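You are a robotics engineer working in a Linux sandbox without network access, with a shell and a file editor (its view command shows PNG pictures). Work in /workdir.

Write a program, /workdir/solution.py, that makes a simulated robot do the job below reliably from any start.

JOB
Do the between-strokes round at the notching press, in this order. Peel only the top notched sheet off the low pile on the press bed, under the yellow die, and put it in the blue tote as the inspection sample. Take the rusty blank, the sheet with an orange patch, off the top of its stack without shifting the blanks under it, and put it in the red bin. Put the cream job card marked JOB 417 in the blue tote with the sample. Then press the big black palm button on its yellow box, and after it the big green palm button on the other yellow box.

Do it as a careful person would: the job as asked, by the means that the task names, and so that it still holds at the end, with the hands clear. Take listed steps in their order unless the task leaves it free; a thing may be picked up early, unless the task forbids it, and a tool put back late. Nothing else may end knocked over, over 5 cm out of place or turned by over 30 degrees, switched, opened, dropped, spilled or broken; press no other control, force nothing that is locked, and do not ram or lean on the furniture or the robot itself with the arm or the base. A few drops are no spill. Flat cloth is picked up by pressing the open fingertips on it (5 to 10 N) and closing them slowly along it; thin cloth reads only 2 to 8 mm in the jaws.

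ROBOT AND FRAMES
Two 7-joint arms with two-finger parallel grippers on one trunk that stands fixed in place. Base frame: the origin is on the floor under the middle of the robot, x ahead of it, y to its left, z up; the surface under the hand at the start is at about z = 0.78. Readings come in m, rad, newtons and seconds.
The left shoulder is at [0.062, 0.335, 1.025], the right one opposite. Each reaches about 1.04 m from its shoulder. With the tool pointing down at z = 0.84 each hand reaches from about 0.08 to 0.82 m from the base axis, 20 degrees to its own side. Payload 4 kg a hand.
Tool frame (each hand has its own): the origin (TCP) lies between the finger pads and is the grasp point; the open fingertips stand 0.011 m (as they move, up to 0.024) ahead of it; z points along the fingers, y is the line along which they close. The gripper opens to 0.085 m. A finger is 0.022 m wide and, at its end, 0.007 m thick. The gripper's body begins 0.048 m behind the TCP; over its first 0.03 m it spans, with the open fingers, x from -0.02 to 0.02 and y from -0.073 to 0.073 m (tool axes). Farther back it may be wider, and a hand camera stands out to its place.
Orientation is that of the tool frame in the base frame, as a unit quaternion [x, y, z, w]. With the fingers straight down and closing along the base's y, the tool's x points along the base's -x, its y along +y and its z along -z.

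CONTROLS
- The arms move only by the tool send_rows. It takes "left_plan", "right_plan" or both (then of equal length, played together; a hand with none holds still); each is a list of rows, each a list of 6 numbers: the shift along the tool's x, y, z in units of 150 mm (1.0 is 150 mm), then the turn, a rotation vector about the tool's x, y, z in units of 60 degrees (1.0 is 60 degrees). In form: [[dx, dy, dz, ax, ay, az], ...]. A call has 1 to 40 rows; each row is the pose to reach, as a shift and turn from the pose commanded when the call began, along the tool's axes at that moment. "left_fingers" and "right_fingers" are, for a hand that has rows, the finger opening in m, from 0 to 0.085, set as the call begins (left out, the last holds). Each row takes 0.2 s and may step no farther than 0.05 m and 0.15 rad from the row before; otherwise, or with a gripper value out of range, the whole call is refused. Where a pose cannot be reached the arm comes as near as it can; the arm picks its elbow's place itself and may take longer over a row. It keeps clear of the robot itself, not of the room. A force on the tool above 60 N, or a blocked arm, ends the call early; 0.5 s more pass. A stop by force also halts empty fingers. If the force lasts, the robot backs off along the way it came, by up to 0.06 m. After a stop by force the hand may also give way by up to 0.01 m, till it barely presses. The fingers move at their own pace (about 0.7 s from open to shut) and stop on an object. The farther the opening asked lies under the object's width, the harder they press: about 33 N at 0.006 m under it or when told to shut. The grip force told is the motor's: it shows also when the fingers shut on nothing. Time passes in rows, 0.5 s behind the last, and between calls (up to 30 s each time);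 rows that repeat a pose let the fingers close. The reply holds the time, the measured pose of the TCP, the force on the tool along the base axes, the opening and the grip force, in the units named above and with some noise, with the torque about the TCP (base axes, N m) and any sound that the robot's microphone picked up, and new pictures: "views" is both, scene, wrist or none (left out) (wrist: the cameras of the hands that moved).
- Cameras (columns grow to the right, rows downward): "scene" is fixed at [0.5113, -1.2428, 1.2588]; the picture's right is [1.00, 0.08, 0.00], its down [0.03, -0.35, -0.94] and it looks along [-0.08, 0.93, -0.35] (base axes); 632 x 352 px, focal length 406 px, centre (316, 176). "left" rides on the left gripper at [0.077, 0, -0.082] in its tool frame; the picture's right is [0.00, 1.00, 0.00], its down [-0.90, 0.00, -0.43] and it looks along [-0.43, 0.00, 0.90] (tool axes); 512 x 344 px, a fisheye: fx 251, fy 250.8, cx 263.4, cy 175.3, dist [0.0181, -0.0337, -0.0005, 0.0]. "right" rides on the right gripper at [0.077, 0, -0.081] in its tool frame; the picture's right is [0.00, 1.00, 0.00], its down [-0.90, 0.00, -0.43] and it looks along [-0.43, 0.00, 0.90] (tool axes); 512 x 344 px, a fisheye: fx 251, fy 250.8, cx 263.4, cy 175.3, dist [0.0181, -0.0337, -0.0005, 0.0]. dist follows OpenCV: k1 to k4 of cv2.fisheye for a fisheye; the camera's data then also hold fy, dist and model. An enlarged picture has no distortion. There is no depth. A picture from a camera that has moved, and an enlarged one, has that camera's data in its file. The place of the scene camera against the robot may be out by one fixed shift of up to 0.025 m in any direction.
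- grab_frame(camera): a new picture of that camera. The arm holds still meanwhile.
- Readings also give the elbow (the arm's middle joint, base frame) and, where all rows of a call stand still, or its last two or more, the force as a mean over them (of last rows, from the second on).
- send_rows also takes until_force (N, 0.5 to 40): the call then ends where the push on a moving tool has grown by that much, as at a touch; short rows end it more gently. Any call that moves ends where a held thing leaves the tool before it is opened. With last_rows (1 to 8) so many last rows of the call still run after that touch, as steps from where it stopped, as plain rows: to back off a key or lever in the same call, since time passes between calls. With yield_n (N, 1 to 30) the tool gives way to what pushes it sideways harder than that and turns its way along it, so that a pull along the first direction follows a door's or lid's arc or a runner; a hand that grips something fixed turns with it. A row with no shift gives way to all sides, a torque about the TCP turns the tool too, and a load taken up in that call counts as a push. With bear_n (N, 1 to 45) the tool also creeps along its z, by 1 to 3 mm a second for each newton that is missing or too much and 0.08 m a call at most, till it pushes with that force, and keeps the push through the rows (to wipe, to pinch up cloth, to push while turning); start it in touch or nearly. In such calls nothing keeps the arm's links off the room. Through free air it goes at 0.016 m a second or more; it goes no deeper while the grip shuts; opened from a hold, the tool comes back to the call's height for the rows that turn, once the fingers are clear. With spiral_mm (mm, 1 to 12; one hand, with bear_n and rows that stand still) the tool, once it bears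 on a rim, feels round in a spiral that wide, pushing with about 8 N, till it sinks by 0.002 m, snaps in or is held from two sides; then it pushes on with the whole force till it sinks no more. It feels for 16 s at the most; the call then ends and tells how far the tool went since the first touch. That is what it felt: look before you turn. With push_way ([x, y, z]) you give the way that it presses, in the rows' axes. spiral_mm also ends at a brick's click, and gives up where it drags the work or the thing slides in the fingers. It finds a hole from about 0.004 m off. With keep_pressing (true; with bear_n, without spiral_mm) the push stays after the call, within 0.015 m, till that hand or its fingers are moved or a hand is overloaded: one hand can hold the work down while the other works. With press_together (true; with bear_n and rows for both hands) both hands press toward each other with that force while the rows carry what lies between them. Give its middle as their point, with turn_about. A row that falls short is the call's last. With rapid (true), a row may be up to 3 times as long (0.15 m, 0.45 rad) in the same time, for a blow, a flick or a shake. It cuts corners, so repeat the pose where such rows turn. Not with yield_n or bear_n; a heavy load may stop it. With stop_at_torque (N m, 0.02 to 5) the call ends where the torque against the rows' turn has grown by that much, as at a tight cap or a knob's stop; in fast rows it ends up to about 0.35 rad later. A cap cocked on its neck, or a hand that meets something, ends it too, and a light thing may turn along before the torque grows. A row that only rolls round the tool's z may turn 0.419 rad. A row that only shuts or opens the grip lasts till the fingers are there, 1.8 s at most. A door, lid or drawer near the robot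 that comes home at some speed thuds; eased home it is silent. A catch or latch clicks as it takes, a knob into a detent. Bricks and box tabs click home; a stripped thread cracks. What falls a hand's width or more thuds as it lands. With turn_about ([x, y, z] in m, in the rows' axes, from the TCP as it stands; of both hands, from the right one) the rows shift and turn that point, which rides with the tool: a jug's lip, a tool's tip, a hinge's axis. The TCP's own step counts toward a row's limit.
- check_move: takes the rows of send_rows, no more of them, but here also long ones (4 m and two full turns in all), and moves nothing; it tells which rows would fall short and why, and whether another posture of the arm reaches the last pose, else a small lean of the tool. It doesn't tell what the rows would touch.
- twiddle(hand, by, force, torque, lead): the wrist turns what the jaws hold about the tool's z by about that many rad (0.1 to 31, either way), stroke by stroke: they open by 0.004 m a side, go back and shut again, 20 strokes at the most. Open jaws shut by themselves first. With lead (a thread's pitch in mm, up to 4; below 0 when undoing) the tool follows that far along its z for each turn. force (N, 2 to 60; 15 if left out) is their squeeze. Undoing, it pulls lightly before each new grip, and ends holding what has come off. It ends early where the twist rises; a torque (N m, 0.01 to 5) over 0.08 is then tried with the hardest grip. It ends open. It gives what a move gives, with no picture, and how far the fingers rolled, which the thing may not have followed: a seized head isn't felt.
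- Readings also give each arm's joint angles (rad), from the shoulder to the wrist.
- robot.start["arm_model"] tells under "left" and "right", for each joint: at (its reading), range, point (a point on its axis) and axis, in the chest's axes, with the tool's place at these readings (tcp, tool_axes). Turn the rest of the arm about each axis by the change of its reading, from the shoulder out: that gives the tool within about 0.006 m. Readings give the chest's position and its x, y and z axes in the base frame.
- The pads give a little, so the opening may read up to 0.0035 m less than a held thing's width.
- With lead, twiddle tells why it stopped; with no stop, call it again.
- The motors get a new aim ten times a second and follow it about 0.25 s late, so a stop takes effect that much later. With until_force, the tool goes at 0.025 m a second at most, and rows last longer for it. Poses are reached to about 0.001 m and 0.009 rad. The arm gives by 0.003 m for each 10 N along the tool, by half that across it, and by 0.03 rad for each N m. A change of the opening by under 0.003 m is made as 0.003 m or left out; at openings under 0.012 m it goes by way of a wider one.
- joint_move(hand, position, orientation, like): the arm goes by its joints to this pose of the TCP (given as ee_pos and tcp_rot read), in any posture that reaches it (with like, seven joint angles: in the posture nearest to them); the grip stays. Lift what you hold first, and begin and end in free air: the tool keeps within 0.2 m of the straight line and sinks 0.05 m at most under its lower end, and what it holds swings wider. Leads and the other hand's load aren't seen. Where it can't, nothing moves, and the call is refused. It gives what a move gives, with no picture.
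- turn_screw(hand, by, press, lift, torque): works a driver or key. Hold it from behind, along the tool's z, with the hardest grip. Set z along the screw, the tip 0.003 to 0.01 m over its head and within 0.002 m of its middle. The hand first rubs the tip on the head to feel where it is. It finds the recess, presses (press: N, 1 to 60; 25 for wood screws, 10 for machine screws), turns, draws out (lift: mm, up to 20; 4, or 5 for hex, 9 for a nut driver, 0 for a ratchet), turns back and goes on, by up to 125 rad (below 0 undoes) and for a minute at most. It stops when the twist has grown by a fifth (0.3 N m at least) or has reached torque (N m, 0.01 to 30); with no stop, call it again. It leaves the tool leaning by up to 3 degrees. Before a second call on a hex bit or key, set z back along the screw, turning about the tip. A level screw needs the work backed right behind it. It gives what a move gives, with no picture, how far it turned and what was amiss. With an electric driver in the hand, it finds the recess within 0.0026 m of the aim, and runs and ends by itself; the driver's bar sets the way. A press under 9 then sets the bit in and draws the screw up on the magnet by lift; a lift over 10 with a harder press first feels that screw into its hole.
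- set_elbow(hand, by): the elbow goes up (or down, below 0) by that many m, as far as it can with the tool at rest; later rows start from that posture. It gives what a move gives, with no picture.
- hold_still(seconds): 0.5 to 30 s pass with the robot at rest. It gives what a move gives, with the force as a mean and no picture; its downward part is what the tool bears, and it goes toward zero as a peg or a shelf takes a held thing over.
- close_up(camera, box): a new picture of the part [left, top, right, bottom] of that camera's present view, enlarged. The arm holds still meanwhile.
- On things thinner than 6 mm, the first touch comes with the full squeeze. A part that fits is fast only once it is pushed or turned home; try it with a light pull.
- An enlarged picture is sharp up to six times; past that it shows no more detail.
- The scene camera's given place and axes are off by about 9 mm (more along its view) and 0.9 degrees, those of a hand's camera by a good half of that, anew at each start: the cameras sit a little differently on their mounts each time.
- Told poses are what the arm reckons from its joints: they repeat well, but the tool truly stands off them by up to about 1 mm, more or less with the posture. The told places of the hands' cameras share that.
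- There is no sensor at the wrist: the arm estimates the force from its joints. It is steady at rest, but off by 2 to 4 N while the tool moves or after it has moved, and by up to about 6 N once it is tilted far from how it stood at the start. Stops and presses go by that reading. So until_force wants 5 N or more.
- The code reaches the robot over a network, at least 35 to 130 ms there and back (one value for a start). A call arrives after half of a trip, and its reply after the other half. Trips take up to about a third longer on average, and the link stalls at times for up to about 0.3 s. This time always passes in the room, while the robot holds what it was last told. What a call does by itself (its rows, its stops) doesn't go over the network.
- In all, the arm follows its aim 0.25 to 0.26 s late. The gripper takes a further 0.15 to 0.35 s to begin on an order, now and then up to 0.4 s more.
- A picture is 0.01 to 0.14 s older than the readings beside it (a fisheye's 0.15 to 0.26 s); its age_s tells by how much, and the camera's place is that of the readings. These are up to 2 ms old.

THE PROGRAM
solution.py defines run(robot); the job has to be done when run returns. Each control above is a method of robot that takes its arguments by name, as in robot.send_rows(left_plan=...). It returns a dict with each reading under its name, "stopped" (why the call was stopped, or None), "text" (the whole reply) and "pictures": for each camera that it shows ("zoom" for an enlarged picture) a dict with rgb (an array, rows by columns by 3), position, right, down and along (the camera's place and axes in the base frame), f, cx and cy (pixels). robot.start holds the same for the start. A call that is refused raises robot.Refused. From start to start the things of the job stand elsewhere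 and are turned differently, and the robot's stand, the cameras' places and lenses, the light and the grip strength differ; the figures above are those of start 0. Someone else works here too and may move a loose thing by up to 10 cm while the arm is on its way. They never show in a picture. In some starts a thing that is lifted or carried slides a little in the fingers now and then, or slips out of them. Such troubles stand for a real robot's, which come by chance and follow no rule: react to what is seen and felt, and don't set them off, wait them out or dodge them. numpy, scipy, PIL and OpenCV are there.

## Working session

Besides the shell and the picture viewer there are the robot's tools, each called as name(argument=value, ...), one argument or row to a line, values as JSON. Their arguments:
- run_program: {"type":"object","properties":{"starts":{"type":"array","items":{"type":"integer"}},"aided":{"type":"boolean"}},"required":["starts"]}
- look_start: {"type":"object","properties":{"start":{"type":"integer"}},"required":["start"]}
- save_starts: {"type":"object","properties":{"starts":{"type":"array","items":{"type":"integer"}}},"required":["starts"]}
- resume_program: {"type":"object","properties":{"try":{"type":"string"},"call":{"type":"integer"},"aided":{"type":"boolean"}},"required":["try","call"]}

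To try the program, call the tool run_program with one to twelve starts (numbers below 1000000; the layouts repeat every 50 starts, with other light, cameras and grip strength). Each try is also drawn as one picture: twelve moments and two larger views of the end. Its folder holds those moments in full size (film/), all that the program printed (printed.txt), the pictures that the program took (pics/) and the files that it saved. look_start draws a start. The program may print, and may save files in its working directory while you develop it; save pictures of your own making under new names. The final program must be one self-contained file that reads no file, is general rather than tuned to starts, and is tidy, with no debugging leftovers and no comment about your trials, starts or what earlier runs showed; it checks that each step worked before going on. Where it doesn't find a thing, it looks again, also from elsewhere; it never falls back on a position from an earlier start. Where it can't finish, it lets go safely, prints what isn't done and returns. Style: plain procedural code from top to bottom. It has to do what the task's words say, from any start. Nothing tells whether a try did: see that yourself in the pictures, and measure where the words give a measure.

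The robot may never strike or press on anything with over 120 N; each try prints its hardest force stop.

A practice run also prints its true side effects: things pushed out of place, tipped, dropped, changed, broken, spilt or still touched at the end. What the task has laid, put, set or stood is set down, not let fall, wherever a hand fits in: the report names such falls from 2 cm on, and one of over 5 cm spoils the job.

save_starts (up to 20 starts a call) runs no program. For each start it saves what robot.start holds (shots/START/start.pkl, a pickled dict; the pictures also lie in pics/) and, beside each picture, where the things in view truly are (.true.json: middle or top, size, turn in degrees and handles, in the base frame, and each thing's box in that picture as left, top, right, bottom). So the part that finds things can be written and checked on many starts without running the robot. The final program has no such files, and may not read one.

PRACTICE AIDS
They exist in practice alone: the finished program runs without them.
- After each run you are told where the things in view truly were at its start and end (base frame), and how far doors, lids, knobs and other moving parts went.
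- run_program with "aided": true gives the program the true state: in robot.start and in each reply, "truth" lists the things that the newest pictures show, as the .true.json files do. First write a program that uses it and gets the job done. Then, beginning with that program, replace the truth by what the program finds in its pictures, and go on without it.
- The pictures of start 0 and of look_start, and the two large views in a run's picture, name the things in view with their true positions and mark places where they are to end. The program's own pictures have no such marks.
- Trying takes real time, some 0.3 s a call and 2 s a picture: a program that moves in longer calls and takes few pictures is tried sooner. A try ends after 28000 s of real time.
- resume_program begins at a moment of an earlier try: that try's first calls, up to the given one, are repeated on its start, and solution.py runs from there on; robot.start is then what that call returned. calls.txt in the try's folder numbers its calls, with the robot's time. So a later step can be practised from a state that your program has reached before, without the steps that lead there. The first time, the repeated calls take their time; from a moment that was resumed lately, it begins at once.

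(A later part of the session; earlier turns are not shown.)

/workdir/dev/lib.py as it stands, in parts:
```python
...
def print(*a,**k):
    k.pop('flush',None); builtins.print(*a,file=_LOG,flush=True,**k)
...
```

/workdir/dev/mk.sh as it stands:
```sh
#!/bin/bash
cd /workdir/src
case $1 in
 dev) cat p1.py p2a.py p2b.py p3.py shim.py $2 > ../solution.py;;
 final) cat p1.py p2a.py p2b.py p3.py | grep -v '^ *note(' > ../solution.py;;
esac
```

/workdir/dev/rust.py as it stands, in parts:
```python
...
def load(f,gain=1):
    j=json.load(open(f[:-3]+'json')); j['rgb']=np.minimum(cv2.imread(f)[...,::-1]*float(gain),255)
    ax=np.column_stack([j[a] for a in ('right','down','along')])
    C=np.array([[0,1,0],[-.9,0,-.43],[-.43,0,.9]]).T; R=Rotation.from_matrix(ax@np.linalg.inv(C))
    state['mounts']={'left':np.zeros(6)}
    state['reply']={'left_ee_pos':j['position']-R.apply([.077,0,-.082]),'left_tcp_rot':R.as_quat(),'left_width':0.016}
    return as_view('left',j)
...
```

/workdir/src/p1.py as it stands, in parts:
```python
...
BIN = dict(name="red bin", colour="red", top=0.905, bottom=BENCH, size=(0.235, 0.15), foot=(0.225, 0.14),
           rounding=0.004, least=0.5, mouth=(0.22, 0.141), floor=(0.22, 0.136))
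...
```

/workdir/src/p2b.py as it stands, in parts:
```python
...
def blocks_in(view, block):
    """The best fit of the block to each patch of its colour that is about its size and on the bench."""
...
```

run_program(
  starts=[1091,1092,1071,1072,1073,1074,1075,1076,1077,1078],
)

```text
start 1091: the program ran to its end; ended at 671 s after 300 calls; force stops 0; side effects: none; picture: runs/088_start1091/film.png
truly, at the start (base frame, m): notched sheet middle [0.819, -0.103, 0.787], turned -77.0 degrees; dispatch tote middle [0.461, -0.138, 0.84], turned 180.0 degrees; rusty blank middle [0.702, 0.334, 0.88], turned -90.0 degrees; reject bin middle [0.353, 0.472, 0.842], turned 90.0 degrees; job card middle [0.3, 0.054, 0.811], turned -90.0 degrees; black palm button middle [0.535, 0.08, 0.849], slid to -0.0 (shut 0.0, open 0.006); green palm button middle [0.535, -0.3, 0.849], slid to -0.0 (shut 0.0, open 0.006); counter reset button middle [0.515, 0.255, 0.852], slid to -0.0 (shut 0.0, open 0.005); sanding block middle [0.3, 0.054, 0.795], turned -90.0 degrees; mode selector middle [0.53, 0.35, 0.854], turned to 0.0 degrees (shut 0.0, open 60.0)
truly, at the end (base frame, m): notched sheet middle [0.493, -0.159, 0.784], turned -180.0 degrees; dispatch tote middle [0.461, -0.138, 0.84], turned 180.0 degrees; rusty blank middle [0.353, 0.469, 0.784], turned 180.0 degrees; reject bin middle [0.353, 0.472, 0.843], turned 90.0 degrees; job card middle [0.463, -0.093, 0.786], turned -180.0 degrees; black palm button middle [0.535, 0.08, 0.849], slid to -0.0 (shut 0.0, open 0.006); green palm button middle [0.535, -0.3, 0.849], slid to -0.0 (shut 0.0, open 0.006); big spanner middle [0.255, 0.774, 0.785], turned -88.0 degrees; shank nut middle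 [0.939, -0.149, 1.039], turned to 0.0 degrees (shut 0.0, open 360.0); emergency stop knob middle [0.535, 0.53, 0.869], slid to 0.0 (shut 0.0, open 0.008)
truly, parts that move: black palm button slides from 0 (shut) to 6 (open) mm: -0 at the start, -0 to 6 on the way, -0 at the end; green palm button slides from 0 (shut) to 6 (open) mm: -0 at the start, -0 to 6 on the way, -0 at the end; counter reset button slides from 0 (shut) to 5 (open) mm: -0 at the start, -0 to -0 on the way, -0 at the end; mode selector turns from 0 (shut) to 60 (open) degrees: 0 at the start, 0 to 0 on the way, 0 at the end; stop button slides from 0 (shut) to 5 (open) mm: -0 at the start, -0 to -0 on the way, -0 at the end; emergency stop knob slides from 0 (shut) to 8 (open) mm: 0 at the start, 0 to 0 on the way, 0 at the end; start button slides from 0 (shut) to 5 (open) mm: -0 at the start, -0 to -0 on the way, -0 at the end; mains isolator turns from 0 (shut) to 90 (open) degrees: 90 at the start, 90 to 90 on the way, 90 at the end
The round is done.

start 1092: the program ran to its end; ended at 446 s after 209 calls; force stops 0; side effects: none; picture: runs/088_start1092/film.png
truly, at the start (base frame, m): notched sheet middle [0.819, -0.153, 0.787], turned -77.0 degrees; dispatch tote middle [0.338, -0.63, 0.84], turned 164.0 degrees; rusty blank middle [0.702, 0.284, 0.88], turned -90.0 degrees; reject bin middle [0.46, -0.102, 0.842], turned 84.0 degrees; job card middle [0.3, -0.27, 0.811], turned -90.0 degrees; black palm button middle [0.535, 0.03, 0.849], slid to -0.0 (shut 0.0, open 0.006); green palm button middle [0.535, -0.35, 0.849], slid to -0.0 (shut 0.0, open 0.006); counter reset button middle [0.515, 0.205, 0.852], slid to -0.0 (shut 0.0, open 0.005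); mode selector middle [0.53, 0.3, 0.854], turned to 0.0 degrees (shut 0.0, open 60.0); stop button middle [0.52, 0.365, 0.852], slid to -0.0 (shut 0.0, open 0.005); steel blank middle [0.702, 0.284, 0.879], turned -91.0 degrees; steel blank middle [0.702, 0.284, 0.879], turned -91.0 degrees; steel blank middle [0.702, 0.284, 0.878], turned -91.0 degrees; steel blank middle [0.703, 0.284, 0.877], turned -91.0 degrees; steel blank middle [0.701, 0.285, 0.875], turned -92.0 degrees; steel blank middle [0.702, 0.285, 0.876], turned -91.0 degrees
truly, at the end (base frame, m): notched sheet middle [0.376, -0.62, 0.784], turned 164.0 degrees; dispatch tote middle [0.338, -0.63, 0.84], turned 164.0 degrees; rusty blank middle [0.46, -0.106, 0.784], turned 173.0 degrees; reject bin middle [0.46, -0.102, 0.843], turned 84.0 degrees; job card middle [0.392, -0.641, 0.786], turned 160.0 degrees; black palm button middle [0.535, 0.03, 0.849], slid to -0.0 (shut 0.0, open 0.006); green palm button middle [0.535, -0.35, 0.849], slid to -0.0 (shut 0.0, open 0.006); big spanner middle [0.255, 0.724, 0.785], turned -88.0 degrees; marker pen middle [0.35, 0.7, 0.789], turned -82.0 degrees; sanding block middle [0.3, -0.273, 0.795], turned -91.0 degrees; shank nut middle [0.939, -0.199, 1.039], turned to 0.0 degrees (shut 0.0, open 360.0)
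truly, parts that move: black palm button slides from 0 (shut) to 6 (open) mm: -0 at the start, -0 to 6 on the way, -0 at the end; green palm button slides from 0 (shut) to 6 (open) mm: -0 at the start, -0 to 6 on the way, -0 at the end; counter reset button slides from 0 (shut) to 5 (open) mm: -0 at the start, -0 to -0 on the way, -0 at the end; mode selector turns from 0 (shut) to 60 (open) degrees: 0 at the start, 0 to 0 on the way, 0 at the end; stop button slides from 0 (shut) to 5 (open) mm: -0 at the start, -0 to -0 on the way, -0 at the end; start button slides from 0 (shut) to 5 (open) mm: -0 at the start, -0 to -0 on the way, -0 at the end; emergency stop knob slides from 0 (shut) to 8 (open) mm: 0 at the start, 0 to 0 on the way, 0 at the end; mains isolator turns from 0 (shut) to 90 (open) degrees: 90 at the start, 90 to 90 on the way, 90 at the end
The round is done.

start 1071: the program ran to its end; ended at 433 s after 210 calls; force stops 0; side effects: none; picture: runs/088_start1071/film.png
truly, at the start (base frame, m): notched sheet middle [0.869, -0.103, 0.787], turned -77.0 degrees; dispatch tote middle [0.415, -0.419, 0.84], turned -100.0 degrees; rusty blank middle [0.752, 0.334, 0.88], turned -90.0 degrees; reject bin middle [0.389, 0.204, 0.842], turned -51.0 degrees; job card middle [0.35, -0.009, 0.811], turned -90.0 degrees; black palm button middle [0.585, 0.08, 0.849], slid to -0.0 (shut 0.0, open 0.006); green palm button middle [0.585, -0.3, 0.849], slid to -0.0 (shut 0.0, open 0.006); counter reset button middle [0.565, 0.255, 0.852], slid to -0.0 (shut 0.0, open 0.005); mode selector middle [0.58, 0.35, 0.854], turned to 0.0 degrees (shut 0.0, open 60.0); sanding block middle [0.35, -0.009, 0.795], turned -90.0 degrees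; stop button middle [0.57, 0.415, 0.852], slid to -0.0 (shut 0.0, open 0.005); start button middle [0.57, 0.465, 0.852], slid to -0.0 (shut 0.0, open 0.005); steel blank middle [0.752, 0.334, 0.879], turned -91.0 degrees; steel blank middle [0.752, 0.334, 0.879], turned -91.0 degrees; steel blank middle [0.752, 0.334, 0.878], turned -91.0 degrees; steel blank middle [0.753, 0.334, 0.877], turned -91.0 degrees
truly, at the end (base frame, m): notched sheet middle [0.433, -0.422, 0.784], turned -99.0 degrees; dispatch tote middle [0.415, -0.419, 0.84], turned -100.0 degrees; rusty blank middle [0.384, 0.207, 0.784], turned -141.0 degrees; reject bin middle [0.389, 0.204, 0.843], turned -51.0 degrees; job card middle [0.422, -0.357, 0.786], turned -99.0 degrees; black palm button middle [0.585, 0.08, 0.849], slid to -0.0 (shut 0.0, open 0.006); green palm button middle [0.585, -0.3, 0.849], slid to -0.0 (shut 0.0, open 0.006); big spanner middle [0.305, 0.774, 0.785], turned -88.0 degrees; marker pen middle [0.4, 0.75, 0.789], turned -82.0 degrees
truly, parts that move: black palm button slides from 0 (shut) to 6 (open) mm: -0 at the start, -0 to 6 on the way, -0 at the end; green palm button slides from 0 (shut) to 6 (open) mm: -0 at the start, -0 to 6 on the way, -0 at the end; counter reset button slides from 0 (shut) to 5 (open) mm: -0 at the start, -0 to -0 on the way, -0 at the end; mode selector turns from 0 (shut) to 60 (open) degrees: 0 at the start, 0 to 0 on the way, 0 at the end; stop button slides from 0 (shut) to 5 (open) mm: -0 at the start, -0 to -0 on the way, -0 at the end; start button slides from 0 (shut) to 5 (open) mm: -0 at the start, -0 to -0 on the way, -0 at the end; emergency stop knob slides from 0 (shut) to 8 (open) mm: 0 at the start, 0 to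 0 on the way, 0 at the end; mains isolator turns from 0 (shut) to 90 (open) degrees: 90 at the start, 90 to 90 on the way, 90 at the end
The round is done.

start 1072: the program ran to its end; ended at 381 s after 177 calls; force stops 0; side effects: none; picture: runs/088_start1072/film.png
truly, at the start (base frame, m): notched sheet middle [0.819, -0.153, 0.787], turned -77.0 degrees; dispatch tote middle [0.387, -0.517, 0.84], turned -87.0 degrees; rusty blank middle [0.702, 0.284, 0.88], turned -90.0 degrees; reject bin middle [0.363, 0.11, 0.843], turned 42.0 degrees; job card middle [0.3, -0.267, 0.811], turned -90.0 degrees; black palm button middle [0.535, 0.03, 0.849], slid to -0.0 (shut 0.0, open 0.006); green palm button middle [0.535, -0.35, 0.849], slid to -0.0 (shut 0.0, open 0.006); counter reset button middle [0.515, 0.205, 0.852], slid to -0.0 (shut 0.0, open 0.005); mode selector middle [0.53, 0.3, 0.854], turned to 0.0 degrees (shut 0.0, open 60.0); sanding block middle [0.3, -0.267, 0.795], turned -90.0 degrees; stop button middle [0.52, 0.365, 0.852], slid to -0.0 (shut 0.0, open 0.005); steel blank middle [0.702, 0.284, 0.879], turned -91.0 degrees; steel blank middle [0.702, 0.284, 0.879], turned -91.0 degrees; steel blank middle [0.702, 0.284, 0.878], turned -91.0 degrees; steel blank middle [0.703, 0.284, 0.877], turned -91.0 degrees; steel blank middle [0.701, 0.285, 0.875], turned -92.0 degrees
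truly, at the end (base frame, m): notched sheet middle [0.405, -0.516, 0.784], turned -86.0 degrees; dispatch tote middle [0.387, -0.517, 0.84], turned -87.0 degrees; rusty blank middle [0.366, 0.117, 0.784], turned -48.0 degrees; reject bin middle [0.364, 0.11, 0.843], turned 42.0 degrees; job card middle [0.389, -0.583, 0.786], turned -86.0 degrees; black palm button middle [0.535, 0.03, 0.849], slid to -0.0 (shut 0.0, open 0.006); green palm button middle [0.535, -0.35, 0.849], slid to -0.0 (shut 0.0, open 0.006); big spanner middle [0.255, 0.724, 0.785], turned -88.0 degrees; marker pen middle [0.35, 0.7, 0.789], turned -82.0 degrees; sanding block middle [0.301, -0.262, 0.795], turned -91.0 degrees; shank nut middle [0.939, -0.199, 1.039], turned to 0.0 degrees (shut 0.0, open 360.0)
truly, parts that move: black palm button slides from 0 (shut) to 6 (open) mm: -0 at the start, -0 to 6 on the way, -0 at the end; green palm button slides from 0 (shut) to 6 (open) mm: -0 at the start, -0 to 6 on the way, -0 at the end; counter reset button slides from 0 (shut) to 5 (open) mm: -0 at the start, -0 to -0 on the way, -0 at the end; mode selector turns from 0 (shut) to 60 (open) degrees: 0 at the start, 0 to 0 on the way, 0 at the end; stop button slides from 0 (shut) to 5 (open) mm: -0 at the start, -0 to -0 on the way, -0 at the end; start button slides from 0 (shut) to 5 (open) mm: -0 at the start, -0 to -0 on the way, -0 at the end; emergency stop knob slides from 0 (shut) to 8 (open) mm: 0 at the start, 0 to 0 on the way, 0 at the end; mains isolator turns from 0 (shut) to 90 (open) degrees: 90 at the start, 90 to 90 on the way, 90 at the end
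The round is done.

start 1073: the program ran to its end; ended at 396 s after 179 calls; force stops 0; side effects: none; picture: runs/088_start1073/film.png
truly, at the start (base frame, m): notched sheet middle [0.819, -0.153, 0.787], turned -77.0 degrees; dispatch tote middle [0.371, -0.474, 0.84], turned 50.0 degrees; rusty blank middle [0.702, 0.284, 0.88], turned -90.0 degrees; reject bin middle [0.285, 0.268, 0.842], turned 12.0 degrees; job card middle [0.333, -0.09, 0.811], turned -90.0 degrees; black palm button middle [0.535, 0.03, 0.849], slid to -0.0 (shut 0.0, open 0.006); green palm button middle [0.535, -0.35, 0.849], slid to -0.0 (shut 0.0, open 0.006); counter reset button middle [0.515, 0.205, 0.852], slid to -0.0 (shut 0.0, open 0.005); sanding block middle [0.333, -0.09, 0.795], turned -90.0 degrees; mode selector middle [0.53, 0.3, 0.854], turned to 0.0 degrees (shut 0.0, open 60.0)
truly, at the end (base frame, m): notched sheet middle [0.384, -0.483, 0.784], turned -129.0 degrees; dispatch tote middle [0.371, -0.474, 0.84], turned 50.0 degrees; rusty blank middle [0.282, 0.266, 0.784], turned -78.0 degrees; reject bin middle [0.286, 0.268, 0.843], turned 12.0 degrees; job card middle [0.405, -0.435, 0.786], turned 141.0 degrees; black palm button middle [0.535, 0.03, 0.849], slid to -0.0 (shut 0.0, open 0.006); green palm button middle [0.535, -0.35, 0.849], slid to -0.0 (shut 0.0, open 0.006); big spanner middle [0.255, 0.724, 0.785], turned -88.0 degrees; marker pen middle [0.35, 0.7, 0.789], turned -82.0 degrees; shank nut middle [0.939, -0.199, 1.039], turned to 0.0 degrees (shut 0.0, open 360.0)
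truly, parts that move: black palm button slides from 0 (shut) to 6 (open) mm: -0 at the start, -0 to 6 on the way, -0 at the end; green palm button slides from 0 (shut) to 6 (open) mm: -0 at the start, -0 to 6 on the way, -0 at the end; counter reset button slides from 0 (shut) to 5 (open) mm: -0 at the start, -0 to -0 on the way, -0 at the end; mode selector turns from 0 (shut) to 60 (open) degrees: 0 at the start, 0 to 0 on the way, 0 at the end; stop button slides from 0 (shut) to 5 (open) mm: -0 at the start, -0 to -0 on the way, -0 at the end; start button slides from 0 (shut) to 5 (open) mm: -0 at the start, -0 to -0 on the way, -0 at the end; emergency stop knob slides from 0 (shut) to 8 (open) mm: 0 at the start, 0 to 0 on the way, 0 at the end; mains isolator turns from 0 (shut) to 90 (open) degrees: 90 at the start, 90 to 90 on the way, 90 at the end
The round is done.

start 1074: the program ran to its end; ended at 415 s after 195 calls; force stops 0; side effects: none; picture: runs/088_start1074/film.png
truly, at the start (base frame, m): notched sheet middle [0.819, -0.103, 0.787], turned -77.0 degrees; dispatch tote middle [0.38, -0.336, 0.84], turned -103.0 degrees; rusty blank middle [0.702, 0.334, 0.88], turned -90.0 degrees; reject bin middle [0.364, 0.274, 0.842], turned -13.0 degrees; job card middle [0.3, 0.066, 0.811], turned -90.0 degrees; black palm button middle [0.535, 0.08, 0.849], slid to -0.0 (shut 0.0, open 0.006); green palm button middle [0.535, -0.3, 0.849], slid to -0.0 (shut 0.0, open 0.006); counter reset button middle [0.515, 0.255, 0.852], slid to -0.0 (shut 0.0, open 0.005); mode selector middle [0.53, 0.35, 0.854], turned to 0.0 degrees (shut 0.0, open 60.0); stop button middle [0.52, 0.415, 0.852], slid to -0.0 (shut 0.0,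 open 0.005); sanding block middle [0.3, 0.066, 0.795], turned -90.0 degrees; steel blank middle [0.702, 0.334, 0.879], turned -91.0 degrees; steel blank middle [0.702, 0.334, 0.879], turned -91.0 degrees; steel blank middle [0.702, 0.334, 0.878], turned -91.0 degrees; steel blank middle [0.702, 0.334, 0.877], turned -91.0 degrees; steel blank middle [0.701, 0.335, 0.875], turned -92.0 degrees
truly, at the end (base frame, m): notched sheet middle [0.396, -0.338, 0.784], turned -102.0 degrees; dispatch tote middle [0.38, -0.336, 0.84], turned -103.0 degrees; rusty blank middle [0.358, 0.274, 0.784], turned -102.0 degrees; reject bin middle [0.364, 0.274, 0.843], turned -13.0 degrees; job card middle [0.391, -0.279, 0.786], turned -102.0 degrees; black palm button middle [0.535, 0.08, 0.849], slid to -0.0 (shut 0.0, open 0.006); green palm button middle [0.535, -0.3, 0.849], slid to -0.0 (shut 0.0, open 0.006); big spanner middle [0.255, 0.774, 0.785], turned -88.0 degrees; marker pen middle [0.35, 0.75, 0.789], turned -82.0 degrees; shank nut middle [0.939, -0.149, 1.039], turned to 0.0 degrees (shut 0.0, open 360.0); emergency stop knob middle [0.535, 0.53, 0.869], slid to 0.0 (shut 0.0, open 0.008)
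truly, parts that move: black palm button slides from 0 (shut) to 6 (open) mm: -0 at the start, -0 to 6 on the way, -0 at the end; green palm button slides from 0 (shut) to 6 (open) mm: -0 at the start, -0 to 6 on the way, -0 at the end; counter reset button slides from 0 (shut) to 5 (open) mm: -0 at the start, -0 to -0 on the way, -0 at the end; mode selector turns from 0 (shut) to 60 (open) degrees: 0 at the start, 0 to 0 on the way, 0 at the end; stop button slides from 0 (shut) to 5 (open) mm: -0 at the start, -0 to -0 on the way, -0 at the end; emergency stop knob slides from 0 (shut) to 8 (open) mm: 0 at the start, 0 to 0 on the way, 0 at the end; start button slides from 0 (shut) to 5 (open) mm: -0 at the start, -0 to -0 on the way, -0 at the end; mains isolator turns from 0 (shut) to 90 (open) degrees: 90 at the start, 90 to 90 on the way, 90 at the end
The round is done.

start 1075: the program ran to its end; ended at 399 s after 174 calls; force stops 0; side effects: none; picture: runs/088_start1075/film.png
truly, at the start (base frame, m): notched sheet middle [0.819, -0.153, 0.787], turned -77.0 degrees; dispatch tote middle [0.34, -0.318, 0.84], turned 167.0 degrees; rusty blank middle [0.702, 0.284, 0.88], turned -90.0 degrees; reject bin middle [0.377, 0.136, 0.843], turned 24.0 degrees; job card middle [0.343, -0.09, 0.811], turned -90.0 degrees; black palm button middle [0.535, 0.03, 0.849], slid to -0.0 (shut 0.0, open 0.006); green palm button middle [0.535, -0.35, 0.849], slid to -0.0 (shut 0.0, open 0.006); counter reset button middle [0.515, 0.205, 0.852], slid to -0.0 (shut 0.0, open 0.005); sanding block middle [0.343, -0.09, 0.795], turned -90.0 degrees; mode selector middle [0.53, 0.3, 0.854], turned to 0.0 degrees (shut 0.0, open 60.0);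 stop button middle [0.52, 0.365, 0.852], slid to -0.0 (shut 0.0, open 0.005)
truly, at the end (base frame, m): notched sheet middle [0.344, -0.302, 0.784], turned -12.0 degrees; dispatch tote middle [0.34, -0.318, 0.84], turned 167.0 degrees; rusty blank middle [0.378, 0.138, 0.784], turned -65.0 degrees; reject bin middle [0.377, 0.136, 0.843], turned 24.0 degrees; job card middle [0.35, -0.274, 0.786], turned 167.0 degrees; black palm button middle [0.535, 0.03, 0.849], slid to -0.0 (shut 0.0, open 0.006); green palm button middle [0.535, -0.35, 0.849], slid to -0.0 (shut 0.0, open 0.006); big spanner middle [0.255, 0.724, 0.785], turned -88.0 degrees; marker pen middle [0.35, 0.7, 0.789], turned -82.0 degrees
truly, parts that move: black palm button slides from 0 (shut) to 6 (open) mm: -0 at the start, -0 to 6 on the way, -0 at the end; green palm button slides from 0 (shut) to 6 (open) mm: -0 at the start, -0 to 6 on the way, -0 at the end; counter reset button slides from 0 (shut) to 5 (open) mm: -0 at the start, -0 to -0 on the way, -0 at the end; mode selector turns from 0 (shut) to 60 (open) degrees: 0 at the start, 0 to 0 on the way, 0 at the end; stop button slides from 0 (shut) to 5 (open) mm: -0 at the start, -0 to -0 on the way, -0 at the end; start button slides from 0 (shut) to 5 (open) mm: -0 at the start, -0 to -0 on the way, -0 at the end; emergency stop knob slides from 0 (shut) to 8 (open) mm: 0 at the start, 0 to 0 on the way, 0 at the end; mains isolator turns from 0 (shut) to 90 (open) degrees: 90 at the start, 90 to 90 on the way, 90 at the end
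The round is done.

start 1076: the program ran to its end; ended at 435 s after 200 calls; force stops 0; side effects: none; picture: runs/088_start1076/film.png
truly, at the start (base frame, m): notched sheet middle [0.819, -0.153, 0.787], turned -77.0 degrees; dispatch tote middle [0.368, -0.332, 0.84], turned 97.0 degrees; rusty blank middle [0.702, 0.284, 0.88], turned -90.0 degrees; reject bin middle [0.368, 0.278, 0.842], turned 7.0 degrees; job card middle [0.3, -0.011, 0.811], turned -90.0 degrees; black palm button middle [0.535, 0.03, 0.849], slid to -0.0 (shut 0.0, open 0.006); green palm button middle [0.535, -0.35, 0.849], slid to -0.0 (shut 0.0, open 0.006); counter reset button middle [0.515, 0.205, 0.852], slid to -0.0 (shut 0.0, open 0.005); mode selector middle [0.53, 0.3, 0.854], turned to 0.0 degrees (shut 0.0, open 60.0); sanding block middle [0.3, -0.011, 0.795], turned -90.0 degrees; stop button middle [0.52, 0.365, 0.852], slid to -0.0 (shut 0.0, open 0.005); steel blank middle [0.702, 0.284, 0.879], turned -91.0 degrees; steel blank middle [0.702, 0.284, 0.879], turned -91.0 degrees; steel blank middle [0.702, 0.284, 0.878], turned -91.0 degrees; steel blank middle [0.703, 0.284, 0.877], turned -91.0 degrees; steel blank middle [0.701, 0.285, 0.875], turned -92.0 degrees
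truly, at the end (base frame, m): notched sheet middle [0.35, -0.331, 0.784], turned 98.0 degrees; dispatch tote middle [0.368, -0.332, 0.84], turned 97.0 degrees; rusty blank middle [0.363, 0.279, 0.784], turned -83.0 degrees; reject bin middle [0.369, 0.278, 0.843], turned 7.0 degrees; job card middle [0.324, -0.339, 0.786], turned -83.0 degrees; black palm button middle [0.535, 0.03, 0.849], slid to -0.0 (shut 0.0, open 0.006); green palm button middle [0.535, -0.35, 0.849], slid to -0.0 (shut 0.0, open 0.006); big spanner middle [0.255, 0.724, 0.785], turned -88.0 degrees; marker pen middle [0.35, 0.7, 0.789], turned -82.0 degrees; shank nut middle [0.939, -0.199, 1.039], turned to 0.0 degrees (shut 0.0, open 360.0)
truly, parts that move: black palm button slides from 0 (shut) to 6 (open) mm: -0 at the start, -0 to 6 on the way, -0 at the end; green palm button slides from 0 (shut) to 6 (open) mm: -0 at the start, -0 to 6 on the way, -0 at the end; counter reset button slides from 0 (shut) to 5 (open) mm: -0 at the start, -0 to -0 on the way, -0 at the end; mode selector turns from 0 (shut) to 60 (open) degrees: 0 at the start, 0 to 0 on the way, 0 at the end; stop button slides from 0 (shut) to 5 (open) mm: -0 at the start, -0 to -0 on the way, -0 at the end; start button slides from 0 (shut) to 5 (open) mm: -0 at the start, -0 to -0 on the way, -0 at the end; emergency stop knob slides from 0 (shut) to 8 (open) mm: 0 at the start, 0 to 0 on the way, 0 at the end; mains isolator turns from 0 (shut) to 90 (open) degrees: 90 at the start, 90 to 90 on the way, 90 at the end
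The round is done.

start 1077: the program ran to its end; ended at 401 s after 182 calls; force stops 0; side effects: none; picture: runs/088_start1077/film.png
truly, at the start (base frame, m): notched sheet middle [0.819, -0.203, 0.787], turned -77.0 degrees; dispatch tote middle [0.344, -0.24, 0.84], turned -106.0 degrees; rusty blank middle [0.702, 0.234, 0.88], turned -90.0 degrees; reject bin middle [0.29, 0.331, 0.842], turned 0.0 degrees; job card middle [0.3, 0.039, 0.811], turned -90.0 degrees; black palm button middle [0.535, -0.02, 0.849], slid to -0.0 (shut 0.0, open 0.006); green palm button middle [0.535, -0.4, 0.849], slid to -0.0 (shut 0.0, open 0.006); counter reset button middle [0.515, 0.155, 0.852], slid to -0.0 (shut 0.0, open 0.005); sanding block middle [0.3, 0.039, 0.795], turned -90.0 degrees; mode selector middle [0.53, 0.25, 0.854], turned to 0.0 degrees (shut 0.0, open 60.0); stop button middle [0.52, 0.315, 0.852], slid to -0.0 (shut 0.0, open 0.005); start button middle [0.52, 0.365, 0.852], slid to -0.0 (shut 0.0, open 0.005)
truly, at the end (base frame, m): notched sheet middle [0.361, -0.244, 0.784], turned -106.0 degrees; dispatch tote middle [0.344, -0.24, 0.84], turned -106.0 degrees; rusty blank middle [0.288, 0.33, 0.784], turned 91.0 degrees; reject bin middle [0.29, 0.331, 0.843], turned 0.0 degrees; job card middle [0.306, -0.211, 0.786], turned -107.0 degrees; black palm button middle [0.535, -0.02, 0.849], slid to -0.0 (shut 0.0, open 0.006); green palm button middle [0.535, -0.4, 0.849], slid to -0.0 (shut 0.0, open 0.006); big spanner middle [0.255, 0.674, 0.785], turned -88.0 degrees; marker pen middle [0.35, 0.65, 0.789], turned -82.0 degrees; shank nut middle [0.939, -0.249, 1.039], turned to 0.0 degrees (shut 0.0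, open 360.0)
truly, parts that move: black palm button slides from 0 (shut) to 6 (open) mm: -0 at the start, -0 to 6 on the way, -0 at the end; green palm button slides from 0 (shut) to 6 (open) mm: -0 at the start, -0 to 6 on the way, -0 at the end; counter reset button slides from 0 (shut) to 5 (open) mm: -0 at the start, -0 to -0 on the way, -0 at the end; mode selector turns from 0 (shut) to 60 (open) degrees: 0 at the start, 0 to 0 on the way, 0 at the end; stop button slides from 0 (shut) to 5 (open) mm: -0 at the start, -0 to -0 on the way, -0 at the end; start button slides from 0 (shut) to 5 (open) mm: -0 at the start, -0 to -0 on the way, -0 at the end; emergency stop knob slides from 0 (shut) to 8 (open) mm: 0 at the start, 0 to 0 on the way, 0 at the end; mains isolator turns from 0 (shut) to 90 (open) degrees: 90 at the start, 90 to 90 on the way, 90 at the end
The round is done.

start 1078: the program ran to its end; ended at 392 s after 190 calls; force stops 0; side effects: none; picture: runs/088_start1078/film.png
truly, at the start (base frame, m): notched sheet middle [0.869, -0.203, 0.787], turned -77.0 degrees; dispatch tote middle [0.402, -0.673, 0.84], turned 63.0 degrees; rusty blank middle [0.752, 0.234, 0.88], turned -90.0 degrees; reject bin middle [0.355, -0.013, 0.843], turned 174.0 degrees; job card middle [0.35, -0.319, 0.811], turned -90.0 degrees; black palm button middle [0.585, -0.02, 0.849], slid to -0.0 (shut 0.0, open 0.006); green palm button middle [0.585, -0.4, 0.849], slid to -0.0 (shut 0.0, open 0.006); counter reset button middle [0.565, 0.155, 0.852], slid to -0.0 (shut 0.0, open 0.005); sanding block middle [0.35, -0.319, 0.795], turned -90.0 degrees; mode selector middle [0.58, 0.25, 0.854], turned to 0.0 degrees (shut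 0.0, open 60.0); stop button middle [0.57, 0.315, 0.852], slid to -0.0 (shut 0.0, open 0.005)
truly, at the end (base frame, m): notched sheet middle [0.42, -0.68, 0.784], turned -116.0 degrees; dispatch tote middle [0.402, -0.673, 0.84], turned 63.0 degrees; rusty blank middle [0.361, -0.032, 0.784], turned -98.0 degrees; reject bin middle [0.356, -0.043, 0.843], turned 172.0 degrees; job card middle [0.444, -0.625, 0.786], turned -117.0 degrees; black palm button middle [0.585, -0.02, 0.849], slid to -0.0 (shut 0.0, open 0.006); green palm button middle [0.585, -0.4, 0.849], slid to -0.0 (shut 0.0, open 0.006); big spanner middle [0.305, 0.674, 0.785], turned -88.0 degrees; sanding block middle [0.349, -0.322, 0.795], turned -90.0 degrees; marker pen middle [0.4, 0.65, 0.789], turned -82.0 degrees
truly, parts that move: black palm button slides from 0 (shut) to 6 (open) mm: -0 at the start, -0 to 6 on the way, -0 at the end; green palm button slides from 0 (shut) to 6 (open) mm: -0 at the start, -0 to 6 on the way, -0 at the end; counter reset button slides from 0 (shut) to 5 (open) mm: -0 at the start, -0 to -0 on the way, -0 at the end; mode selector turns from 0 (shut) to 60 (open) degrees: 0 at the start, 0 to 0 on the way, 0 at the end; stop button slides from 0 (shut) to 5 (open) mm: -0 at the start, -0 to -0 on the way, -0 at the end; start button slides from 0 (shut) to 5 (open) mm: -0 at the start, -0 to -0 on the way, -0 at the end; emergency stop knob slides from 0 (shut) to 8 (open) mm: 0 at the start, 0 to 0 on the way, 0 at the end; mains isolator turns from 0 (shut) to 90 (open) degrees: 90 at the start, 90 to 90 on the way, 90 at the end
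The round is done.
```

View /workdir/runs/088_start1091/film.png

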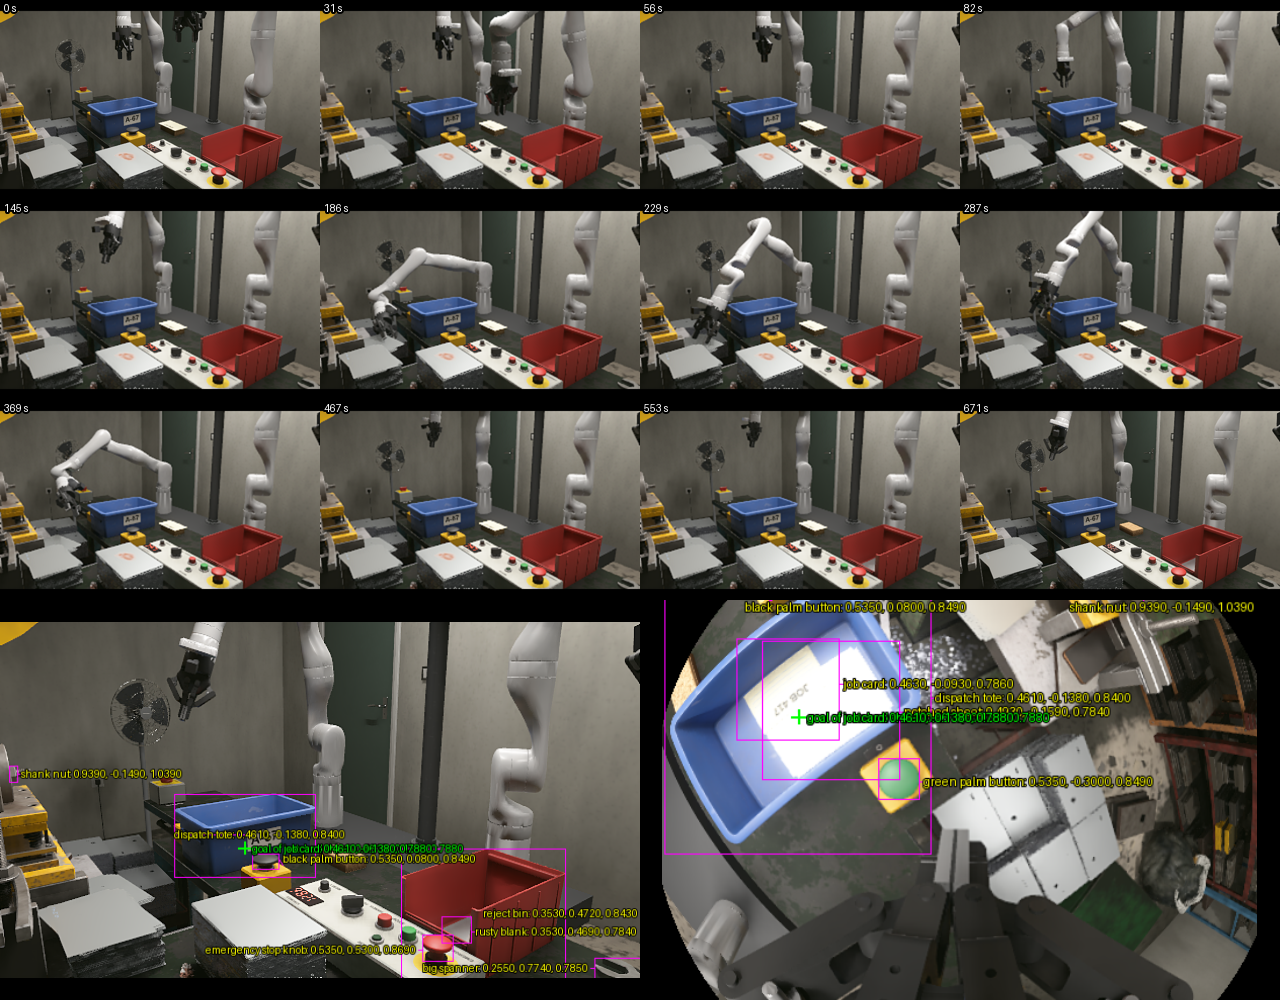

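View /workdir/runs/088_start1078/film.png

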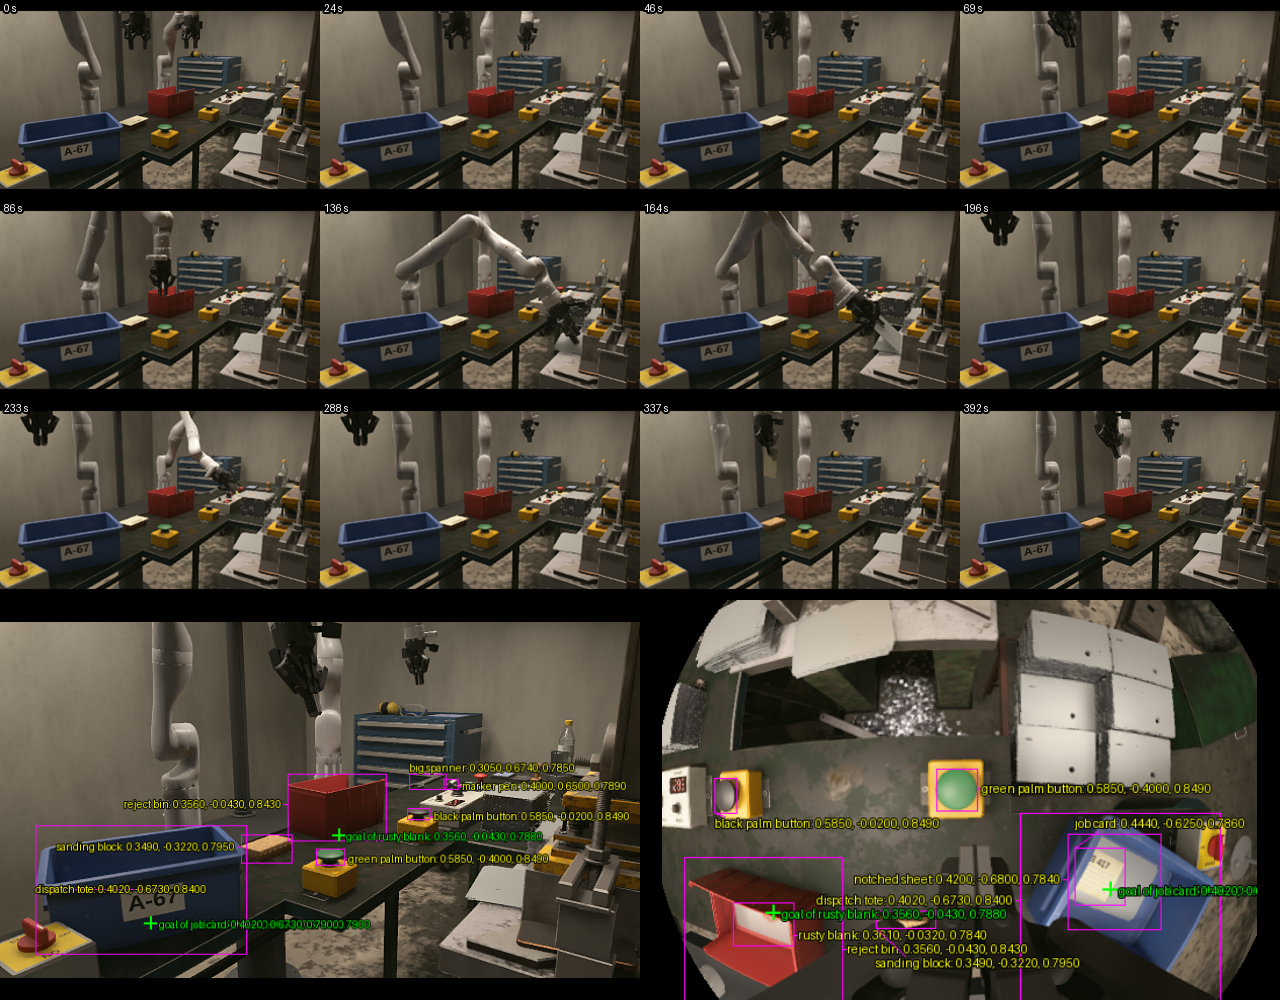

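```bash
cd /workdir; cat dev/mont.py | head -20; for s in 1091 1078; do echo == $s; python - <<E
import glob,json,numpy as np
for f in sorted(glob.glob('/workdir/runs/088_start$s/pics/*.json')):
    j=json.load(open(f)); n=f.split('/')[-1][:-5]
    if int(n[:3])>64: print(n,np.round(j['position'],2),end='; ')
print()
E
done
```

```text
import sys,cv2,numpy as np,glob,os
out=sys.argv[1]; cols=int(sys.argv[2]); w=int(sys.argv[3]); fs=sys.argv[4:]
ims=[]
for f in fs:
    i=cv2.imread(f); h=int(w*0.66); s=min(w/i.shape[1],h/i.shape[0]); i=cv2.resize(i,None,fx=s,fy=s,interpolation=cv2.INTER_AREA if s<1 else cv2.INTER_CUBIC)
    c=np.zeros((h,w,3),np.uint8); c[:min(h,i.shape[0]),:min(w,i.shape[1])]=i[:h,:w]
    cv2.putText(c,'/'.join(f.split('/')[-3::2])[:-4],(3,14),0,0.45,(0,255,255),1); ims.append(c)
while len(ims)%cols: ims.append(np.zeros_like(ims[0]))
cv2.imwrite(out,np.vstack([np.hstack(ims[i:i+cols]) for i in range(0,len(ims),cols)]))
== 1091
066_right [ 0.59 -0.12  1.23]; 069_right [ 0.7  -0.12  1.03]; 074_right [ 0.59 -0.13  1.23]; 077_right [ 0.71 -0.13  1.01]; 087_right [ 0.71 -0.13  1.01]; 096_right [ 0.71 -0.13  1.01]; 113_right [ 0.71 -0.13  1.01]; 122_right [ 0.71 -0.13  1.01]; 140_right [ 0.71 -0.13  1.01]; 149_right [ 0.71 -0.13  1.01]; 165_right [ 0.7  -0.13  1.01]; 173_right [ 0.71 -0.13  1.01]; 189_right [ 0.71 -0.13  1.01]; 198_right [ 0.7  -0.13  1.01]; 216_right [ 0.45 -0.14  1.28]; 220_right [ 0.47 -0.14  1.26]; 228_right [ 0.45 -0.14  1.28]; 233_left [0.59 0.33 1.23]; 236_left [0.58 0.33 1.1 ]; 245_left [0.58 0.33 1.1 ]; 264_left [0.39 0.48 1.25]; 271_left [0.39 0.48 1.25]; 276_right [0.29 0.04 1.19]; 280_right [0.34 0.05 1.03]; 288_right [0.34 0.05 1.03]; 304_right [ 0.54 -0.13  1.25]; 312_right [ 0.54 -0.12  1.25]; 317_left [0.59 0.08 1.08]; 331_right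 [ 0.57 -0.25  1.08]; 
== 1078
065_right [ 0.59 -0.21  1.23]; 068_right [ 0.75 -0.21  1.01]; 078_right [ 0.75 -0.23  1.01]; 091_right [ 0.38 -0.75  1.25]; 099_right [ 0.37 -0.75  1.25]; 104_left [0.59 0.24 1.23]; 107_left [0.63 0.23 1.1 ]; 116_left [0.63 0.23 1.1 ]; 125_left [0.63 0.23 1.1 ]; 146_left [ 0.34 -0.13  1.25]; 154_left [ 0.34 -0.13  1.25]; 159_right [ 0.34 -0.35  1.2 ]; 162_right [ 0.35 -0.39  1.03]; 171_right [ 0.35 -0.39  1.02]; 188_right [ 0.47 -0.67  1.27]; 197_right [ 0.47 -0.67  1.27]; 201_right [ 0.64 -0.02  1.08]; 214_right [ 0.64 -0.4   1.08]; 
```

```bash
cd /workdir; P=runs/088_start1078/pics; Q=runs/088_start1091/pics; python dev/mont.py /tmp/m.png 3 480 $P/125_left.png $P/146_left.png $P/154_left.png $Q/096_right.png $Q/113_right.png $Q/189_right.png; cat > /tmp/b.py <<'E'
import sys
sys.argv=['x']
exec(open('/workdir/dev/rust.py').read().split("def cases")[0])
for f in sorted(glob.glob('/workdir/runs/088_start1078/pics/*_left.png')):
    v=load(f); fits=[x for x in blocks_in(v,BIN) if x[0]>0.4]
    print(f[-12:],[(round(float(q),2),at.round(3),round(a%180)) for q,at,a in fits])
E
python /tmp/b.py
```

```text
000_left.png [(0.46, array([ 0.345, -0.016,  0.905]), 85)]
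005_left.png []
009_left.png []
014_left.png []
018_left.png []
021_left.png []
025_left.png []
028_left.png []
104_left.png []
107_left.png []
116_left.png []
125_left.png []
146_left.png [(0.67, array([ 0.352, -0.025,  0.905]), 85)]
154_left.png [(0.94, array([ 0.355, -0.055,  0.905]), 82)]
```

View /tmp/m.png

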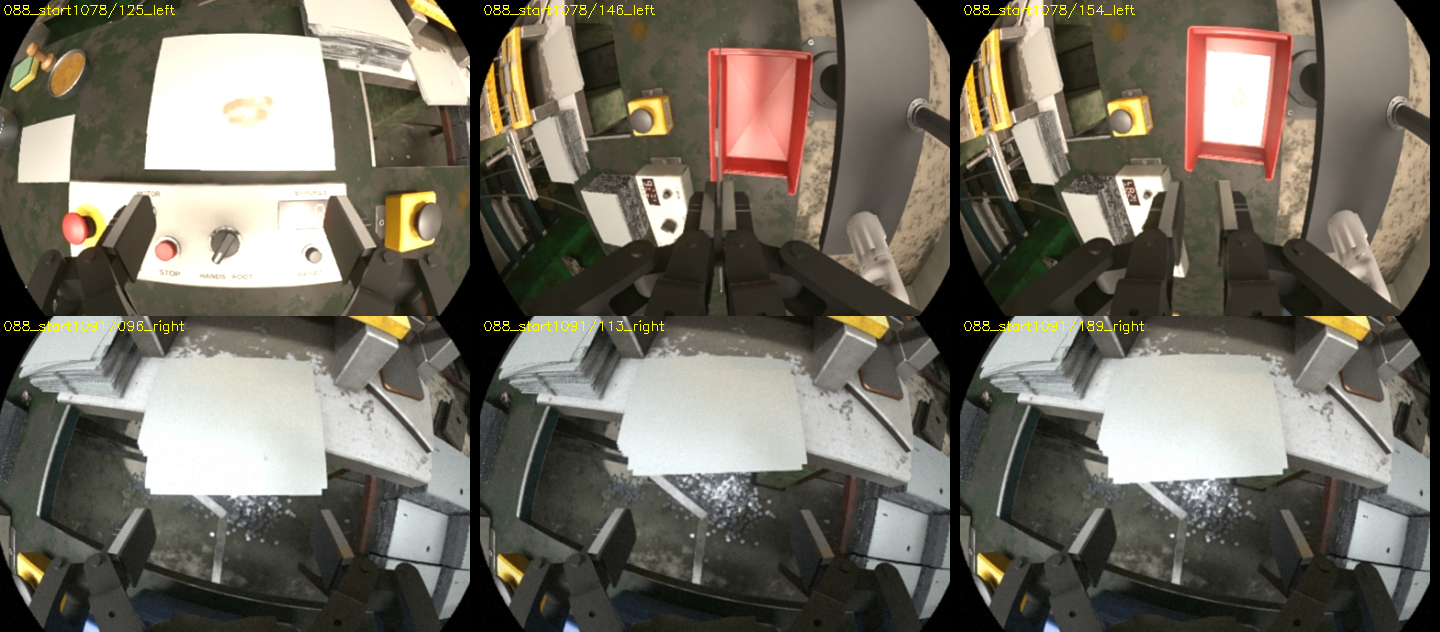

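```bash
cd /workdir; dev/mk.sh dev
```

```text
(no output)
```

run_program(
  starts=[1078,1091],
  aided=true,
)

```text
start 1078: the program ran to its end; ended at 387 s after 184 calls; force stops 0; side effects: none; picture: runs/089_start1078/film.png
truly, at the start (base frame, m): notched sheet middle [0.869, -0.203, 0.787], turned -77.0 degrees; dispatch tote middle [0.402, -0.673, 0.84], turned 63.0 degrees; rusty blank middle [0.752, 0.234, 0.88], turned -90.0 degrees; reject bin middle [0.355, -0.013, 0.843], turned 174.0 degrees; job card middle [0.35, -0.319, 0.811], turned -90.0 degrees; black palm button middle [0.585, -0.02, 0.849], slid to -0.0 (shut 0.0, open 0.006); green palm button middle [0.585, -0.4, 0.849], slid to -0.0 (shut 0.0, open 0.006); counter reset button middle [0.565, 0.155, 0.852], slid to -0.0 (shut 0.0, open 0.005); sanding block middle [0.35, -0.319, 0.795], turned -90.0 degrees; mode selector middle [0.58, 0.25, 0.854], turned to 0.0 degrees (shut 0.0, open 60.0); stop button middle [0.57, 0.315, 0.852], slid to -0.0 (shut 0.0, open 0.005)
truly, at the end (base frame, m): notched sheet middle [0.418, -0.677, 0.784], turned -118.0 degrees; dispatch tote middle [0.402, -0.673, 0.84], turned 63.0 degrees; rusty blank middle [0.358, -0.013, 0.784], turned -96.0 degrees; reject bin middle [0.355, -0.013, 0.843], turned 174.0 degrees; job card middle [0.444, -0.627, 0.786], turned -118.0 degrees; black palm button middle [0.585, -0.02, 0.849], slid to -0.0 (shut 0.0, open 0.006); green palm button middle [0.585, -0.4, 0.849], slid to -0.0 (shut 0.0, open 0.006); big spanner middle [0.305, 0.674, 0.785], turned -88.0 degrees; sanding block middle [0.348, -0.321, 0.795], turned -92.0 degrees; marker pen middle [0.4, 0.65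, 0.789], turned -82.0 degrees
truly, parts that move: black palm button slides from 0 (shut) to 6 (open) mm: -0 at the start, -0 to 6 on the way, -0 at the end; green palm button slides from 0 (shut) to 6 (open) mm: -0 at the start, -0 to 6 on the way, -0 at the end; counter reset button slides from 0 (shut) to 5 (open) mm: -0 at the start, -0 to -0 on the way, -0 at the end; mode selector turns from 0 (shut) to 60 (open) degrees: 0 at the start, 0 to 0 on the way, 0 at the end; stop button slides from 0 (shut) to 5 (open) mm: -0 at the start, -0 to -0 on the way, -0 at the end; start button slides from 0 (shut) to 5 (open) mm: -0 at the start, -0 to -0 on the way, -0 at the end; emergency stop knob slides from 0 (shut) to 8 (open) mm: 0 at the start, 0 to 0 on the way, 0 at the end; mains isolator turns from 0 (shut) to 90 (open) degrees: 90 at the start, 90 to 90 on the way, 90 at the end
The round is done.

start 1091: the program ran to its end; ended at 447 s after 204 calls; force stops 0; side effects: none; picture: runs/089_start1091/film.png
truly, at the start (base frame, m): notched sheet middle [0.819, -0.103, 0.787], turned -77.0 degrees; dispatch tote middle [0.461, -0.138, 0.84], turned 180.0 degrees; rusty blank middle [0.702, 0.334, 0.88], turned -90.0 degrees; reject bin middle [0.353, 0.472, 0.842], turned 90.0 degrees; job card middle [0.3, 0.054, 0.811], turned -90.0 degrees; black palm button middle [0.535, 0.08, 0.849], slid to -0.0 (shut 0.0, open 0.006); green palm button middle [0.535, -0.3, 0.849], slid to -0.0 (shut 0.0, open 0.006); counter reset button middle [0.515, 0.255, 0.852], slid to -0.0 (shut 0.0, open 0.005); sanding block middle [0.3, 0.054, 0.795], turned -90.0 degrees; mode selector middle [0.53, 0.35, 0.854], turned to 0.0 degrees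 (shut 0.0, open 60.0)
truly, at the end (base frame, m): notched sheet middle [0.494, -0.153, 0.784], turned 179.0 degrees; dispatch tote middle [0.461, -0.138, 0.84], turned 180.0 degrees; rusty blank middle [0.353, 0.47, 0.784], turned -180.0 degrees; reject bin middle [0.353, 0.472, 0.843], turned 90.0 degrees; job card middle [0.462, -0.093, 0.786], turned 179.0 degrees; black palm button middle [0.535, 0.08, 0.849], slid to -0.0 (shut 0.0, open 0.006); green palm button middle [0.535, -0.3, 0.849], slid to -0.0 (shut 0.0, open 0.006); big spanner middle [0.255, 0.774, 0.785], turned -88.0 degrees; shank nut middle [0.939, -0.149, 1.039], turned to 0.0 degrees (shut 0.0, open 360.0); emergency stop knob middle [0.535, 0.53, 0.869], slid to 0.0 (shut 0.0, open 0.008)
truly, parts that move: black palm button slides from 0 (shut) to 6 (open) mm: -0 at the start, -0 to 6 on the way, -0 at the end; green palm button slides from 0 (shut) to 6 (open) mm: -0 at the start, -0 to 6 on the way, -0 at the end; counter reset button slides from 0 (shut) to 5 (open) mm: -0 at the start, -0 to -0 on the way, -0 at the end; mode selector turns from 0 (shut) to 60 (open) degrees: 0 at the start, 0 to 0 on the way, 0 at the end; stop button slides from 0 (shut) to 5 (open) mm: -0 at the start, -0 to -0 on the way, -0 at the end; emergency stop knob slides from 0 (shut) to 8 (open) mm: 0 at the start, 0 to 0 on the way, 0 at the end; start button slides from 0 (shut) to 5 (open) mm: -0 at the start, -0 to -0 on the way, -0 at the end; mains isolator turns from 0 (shut) to 90 (open) degrees: 90 at the start, 90 to 90 on the way, 90 at the end
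The round is done.
```

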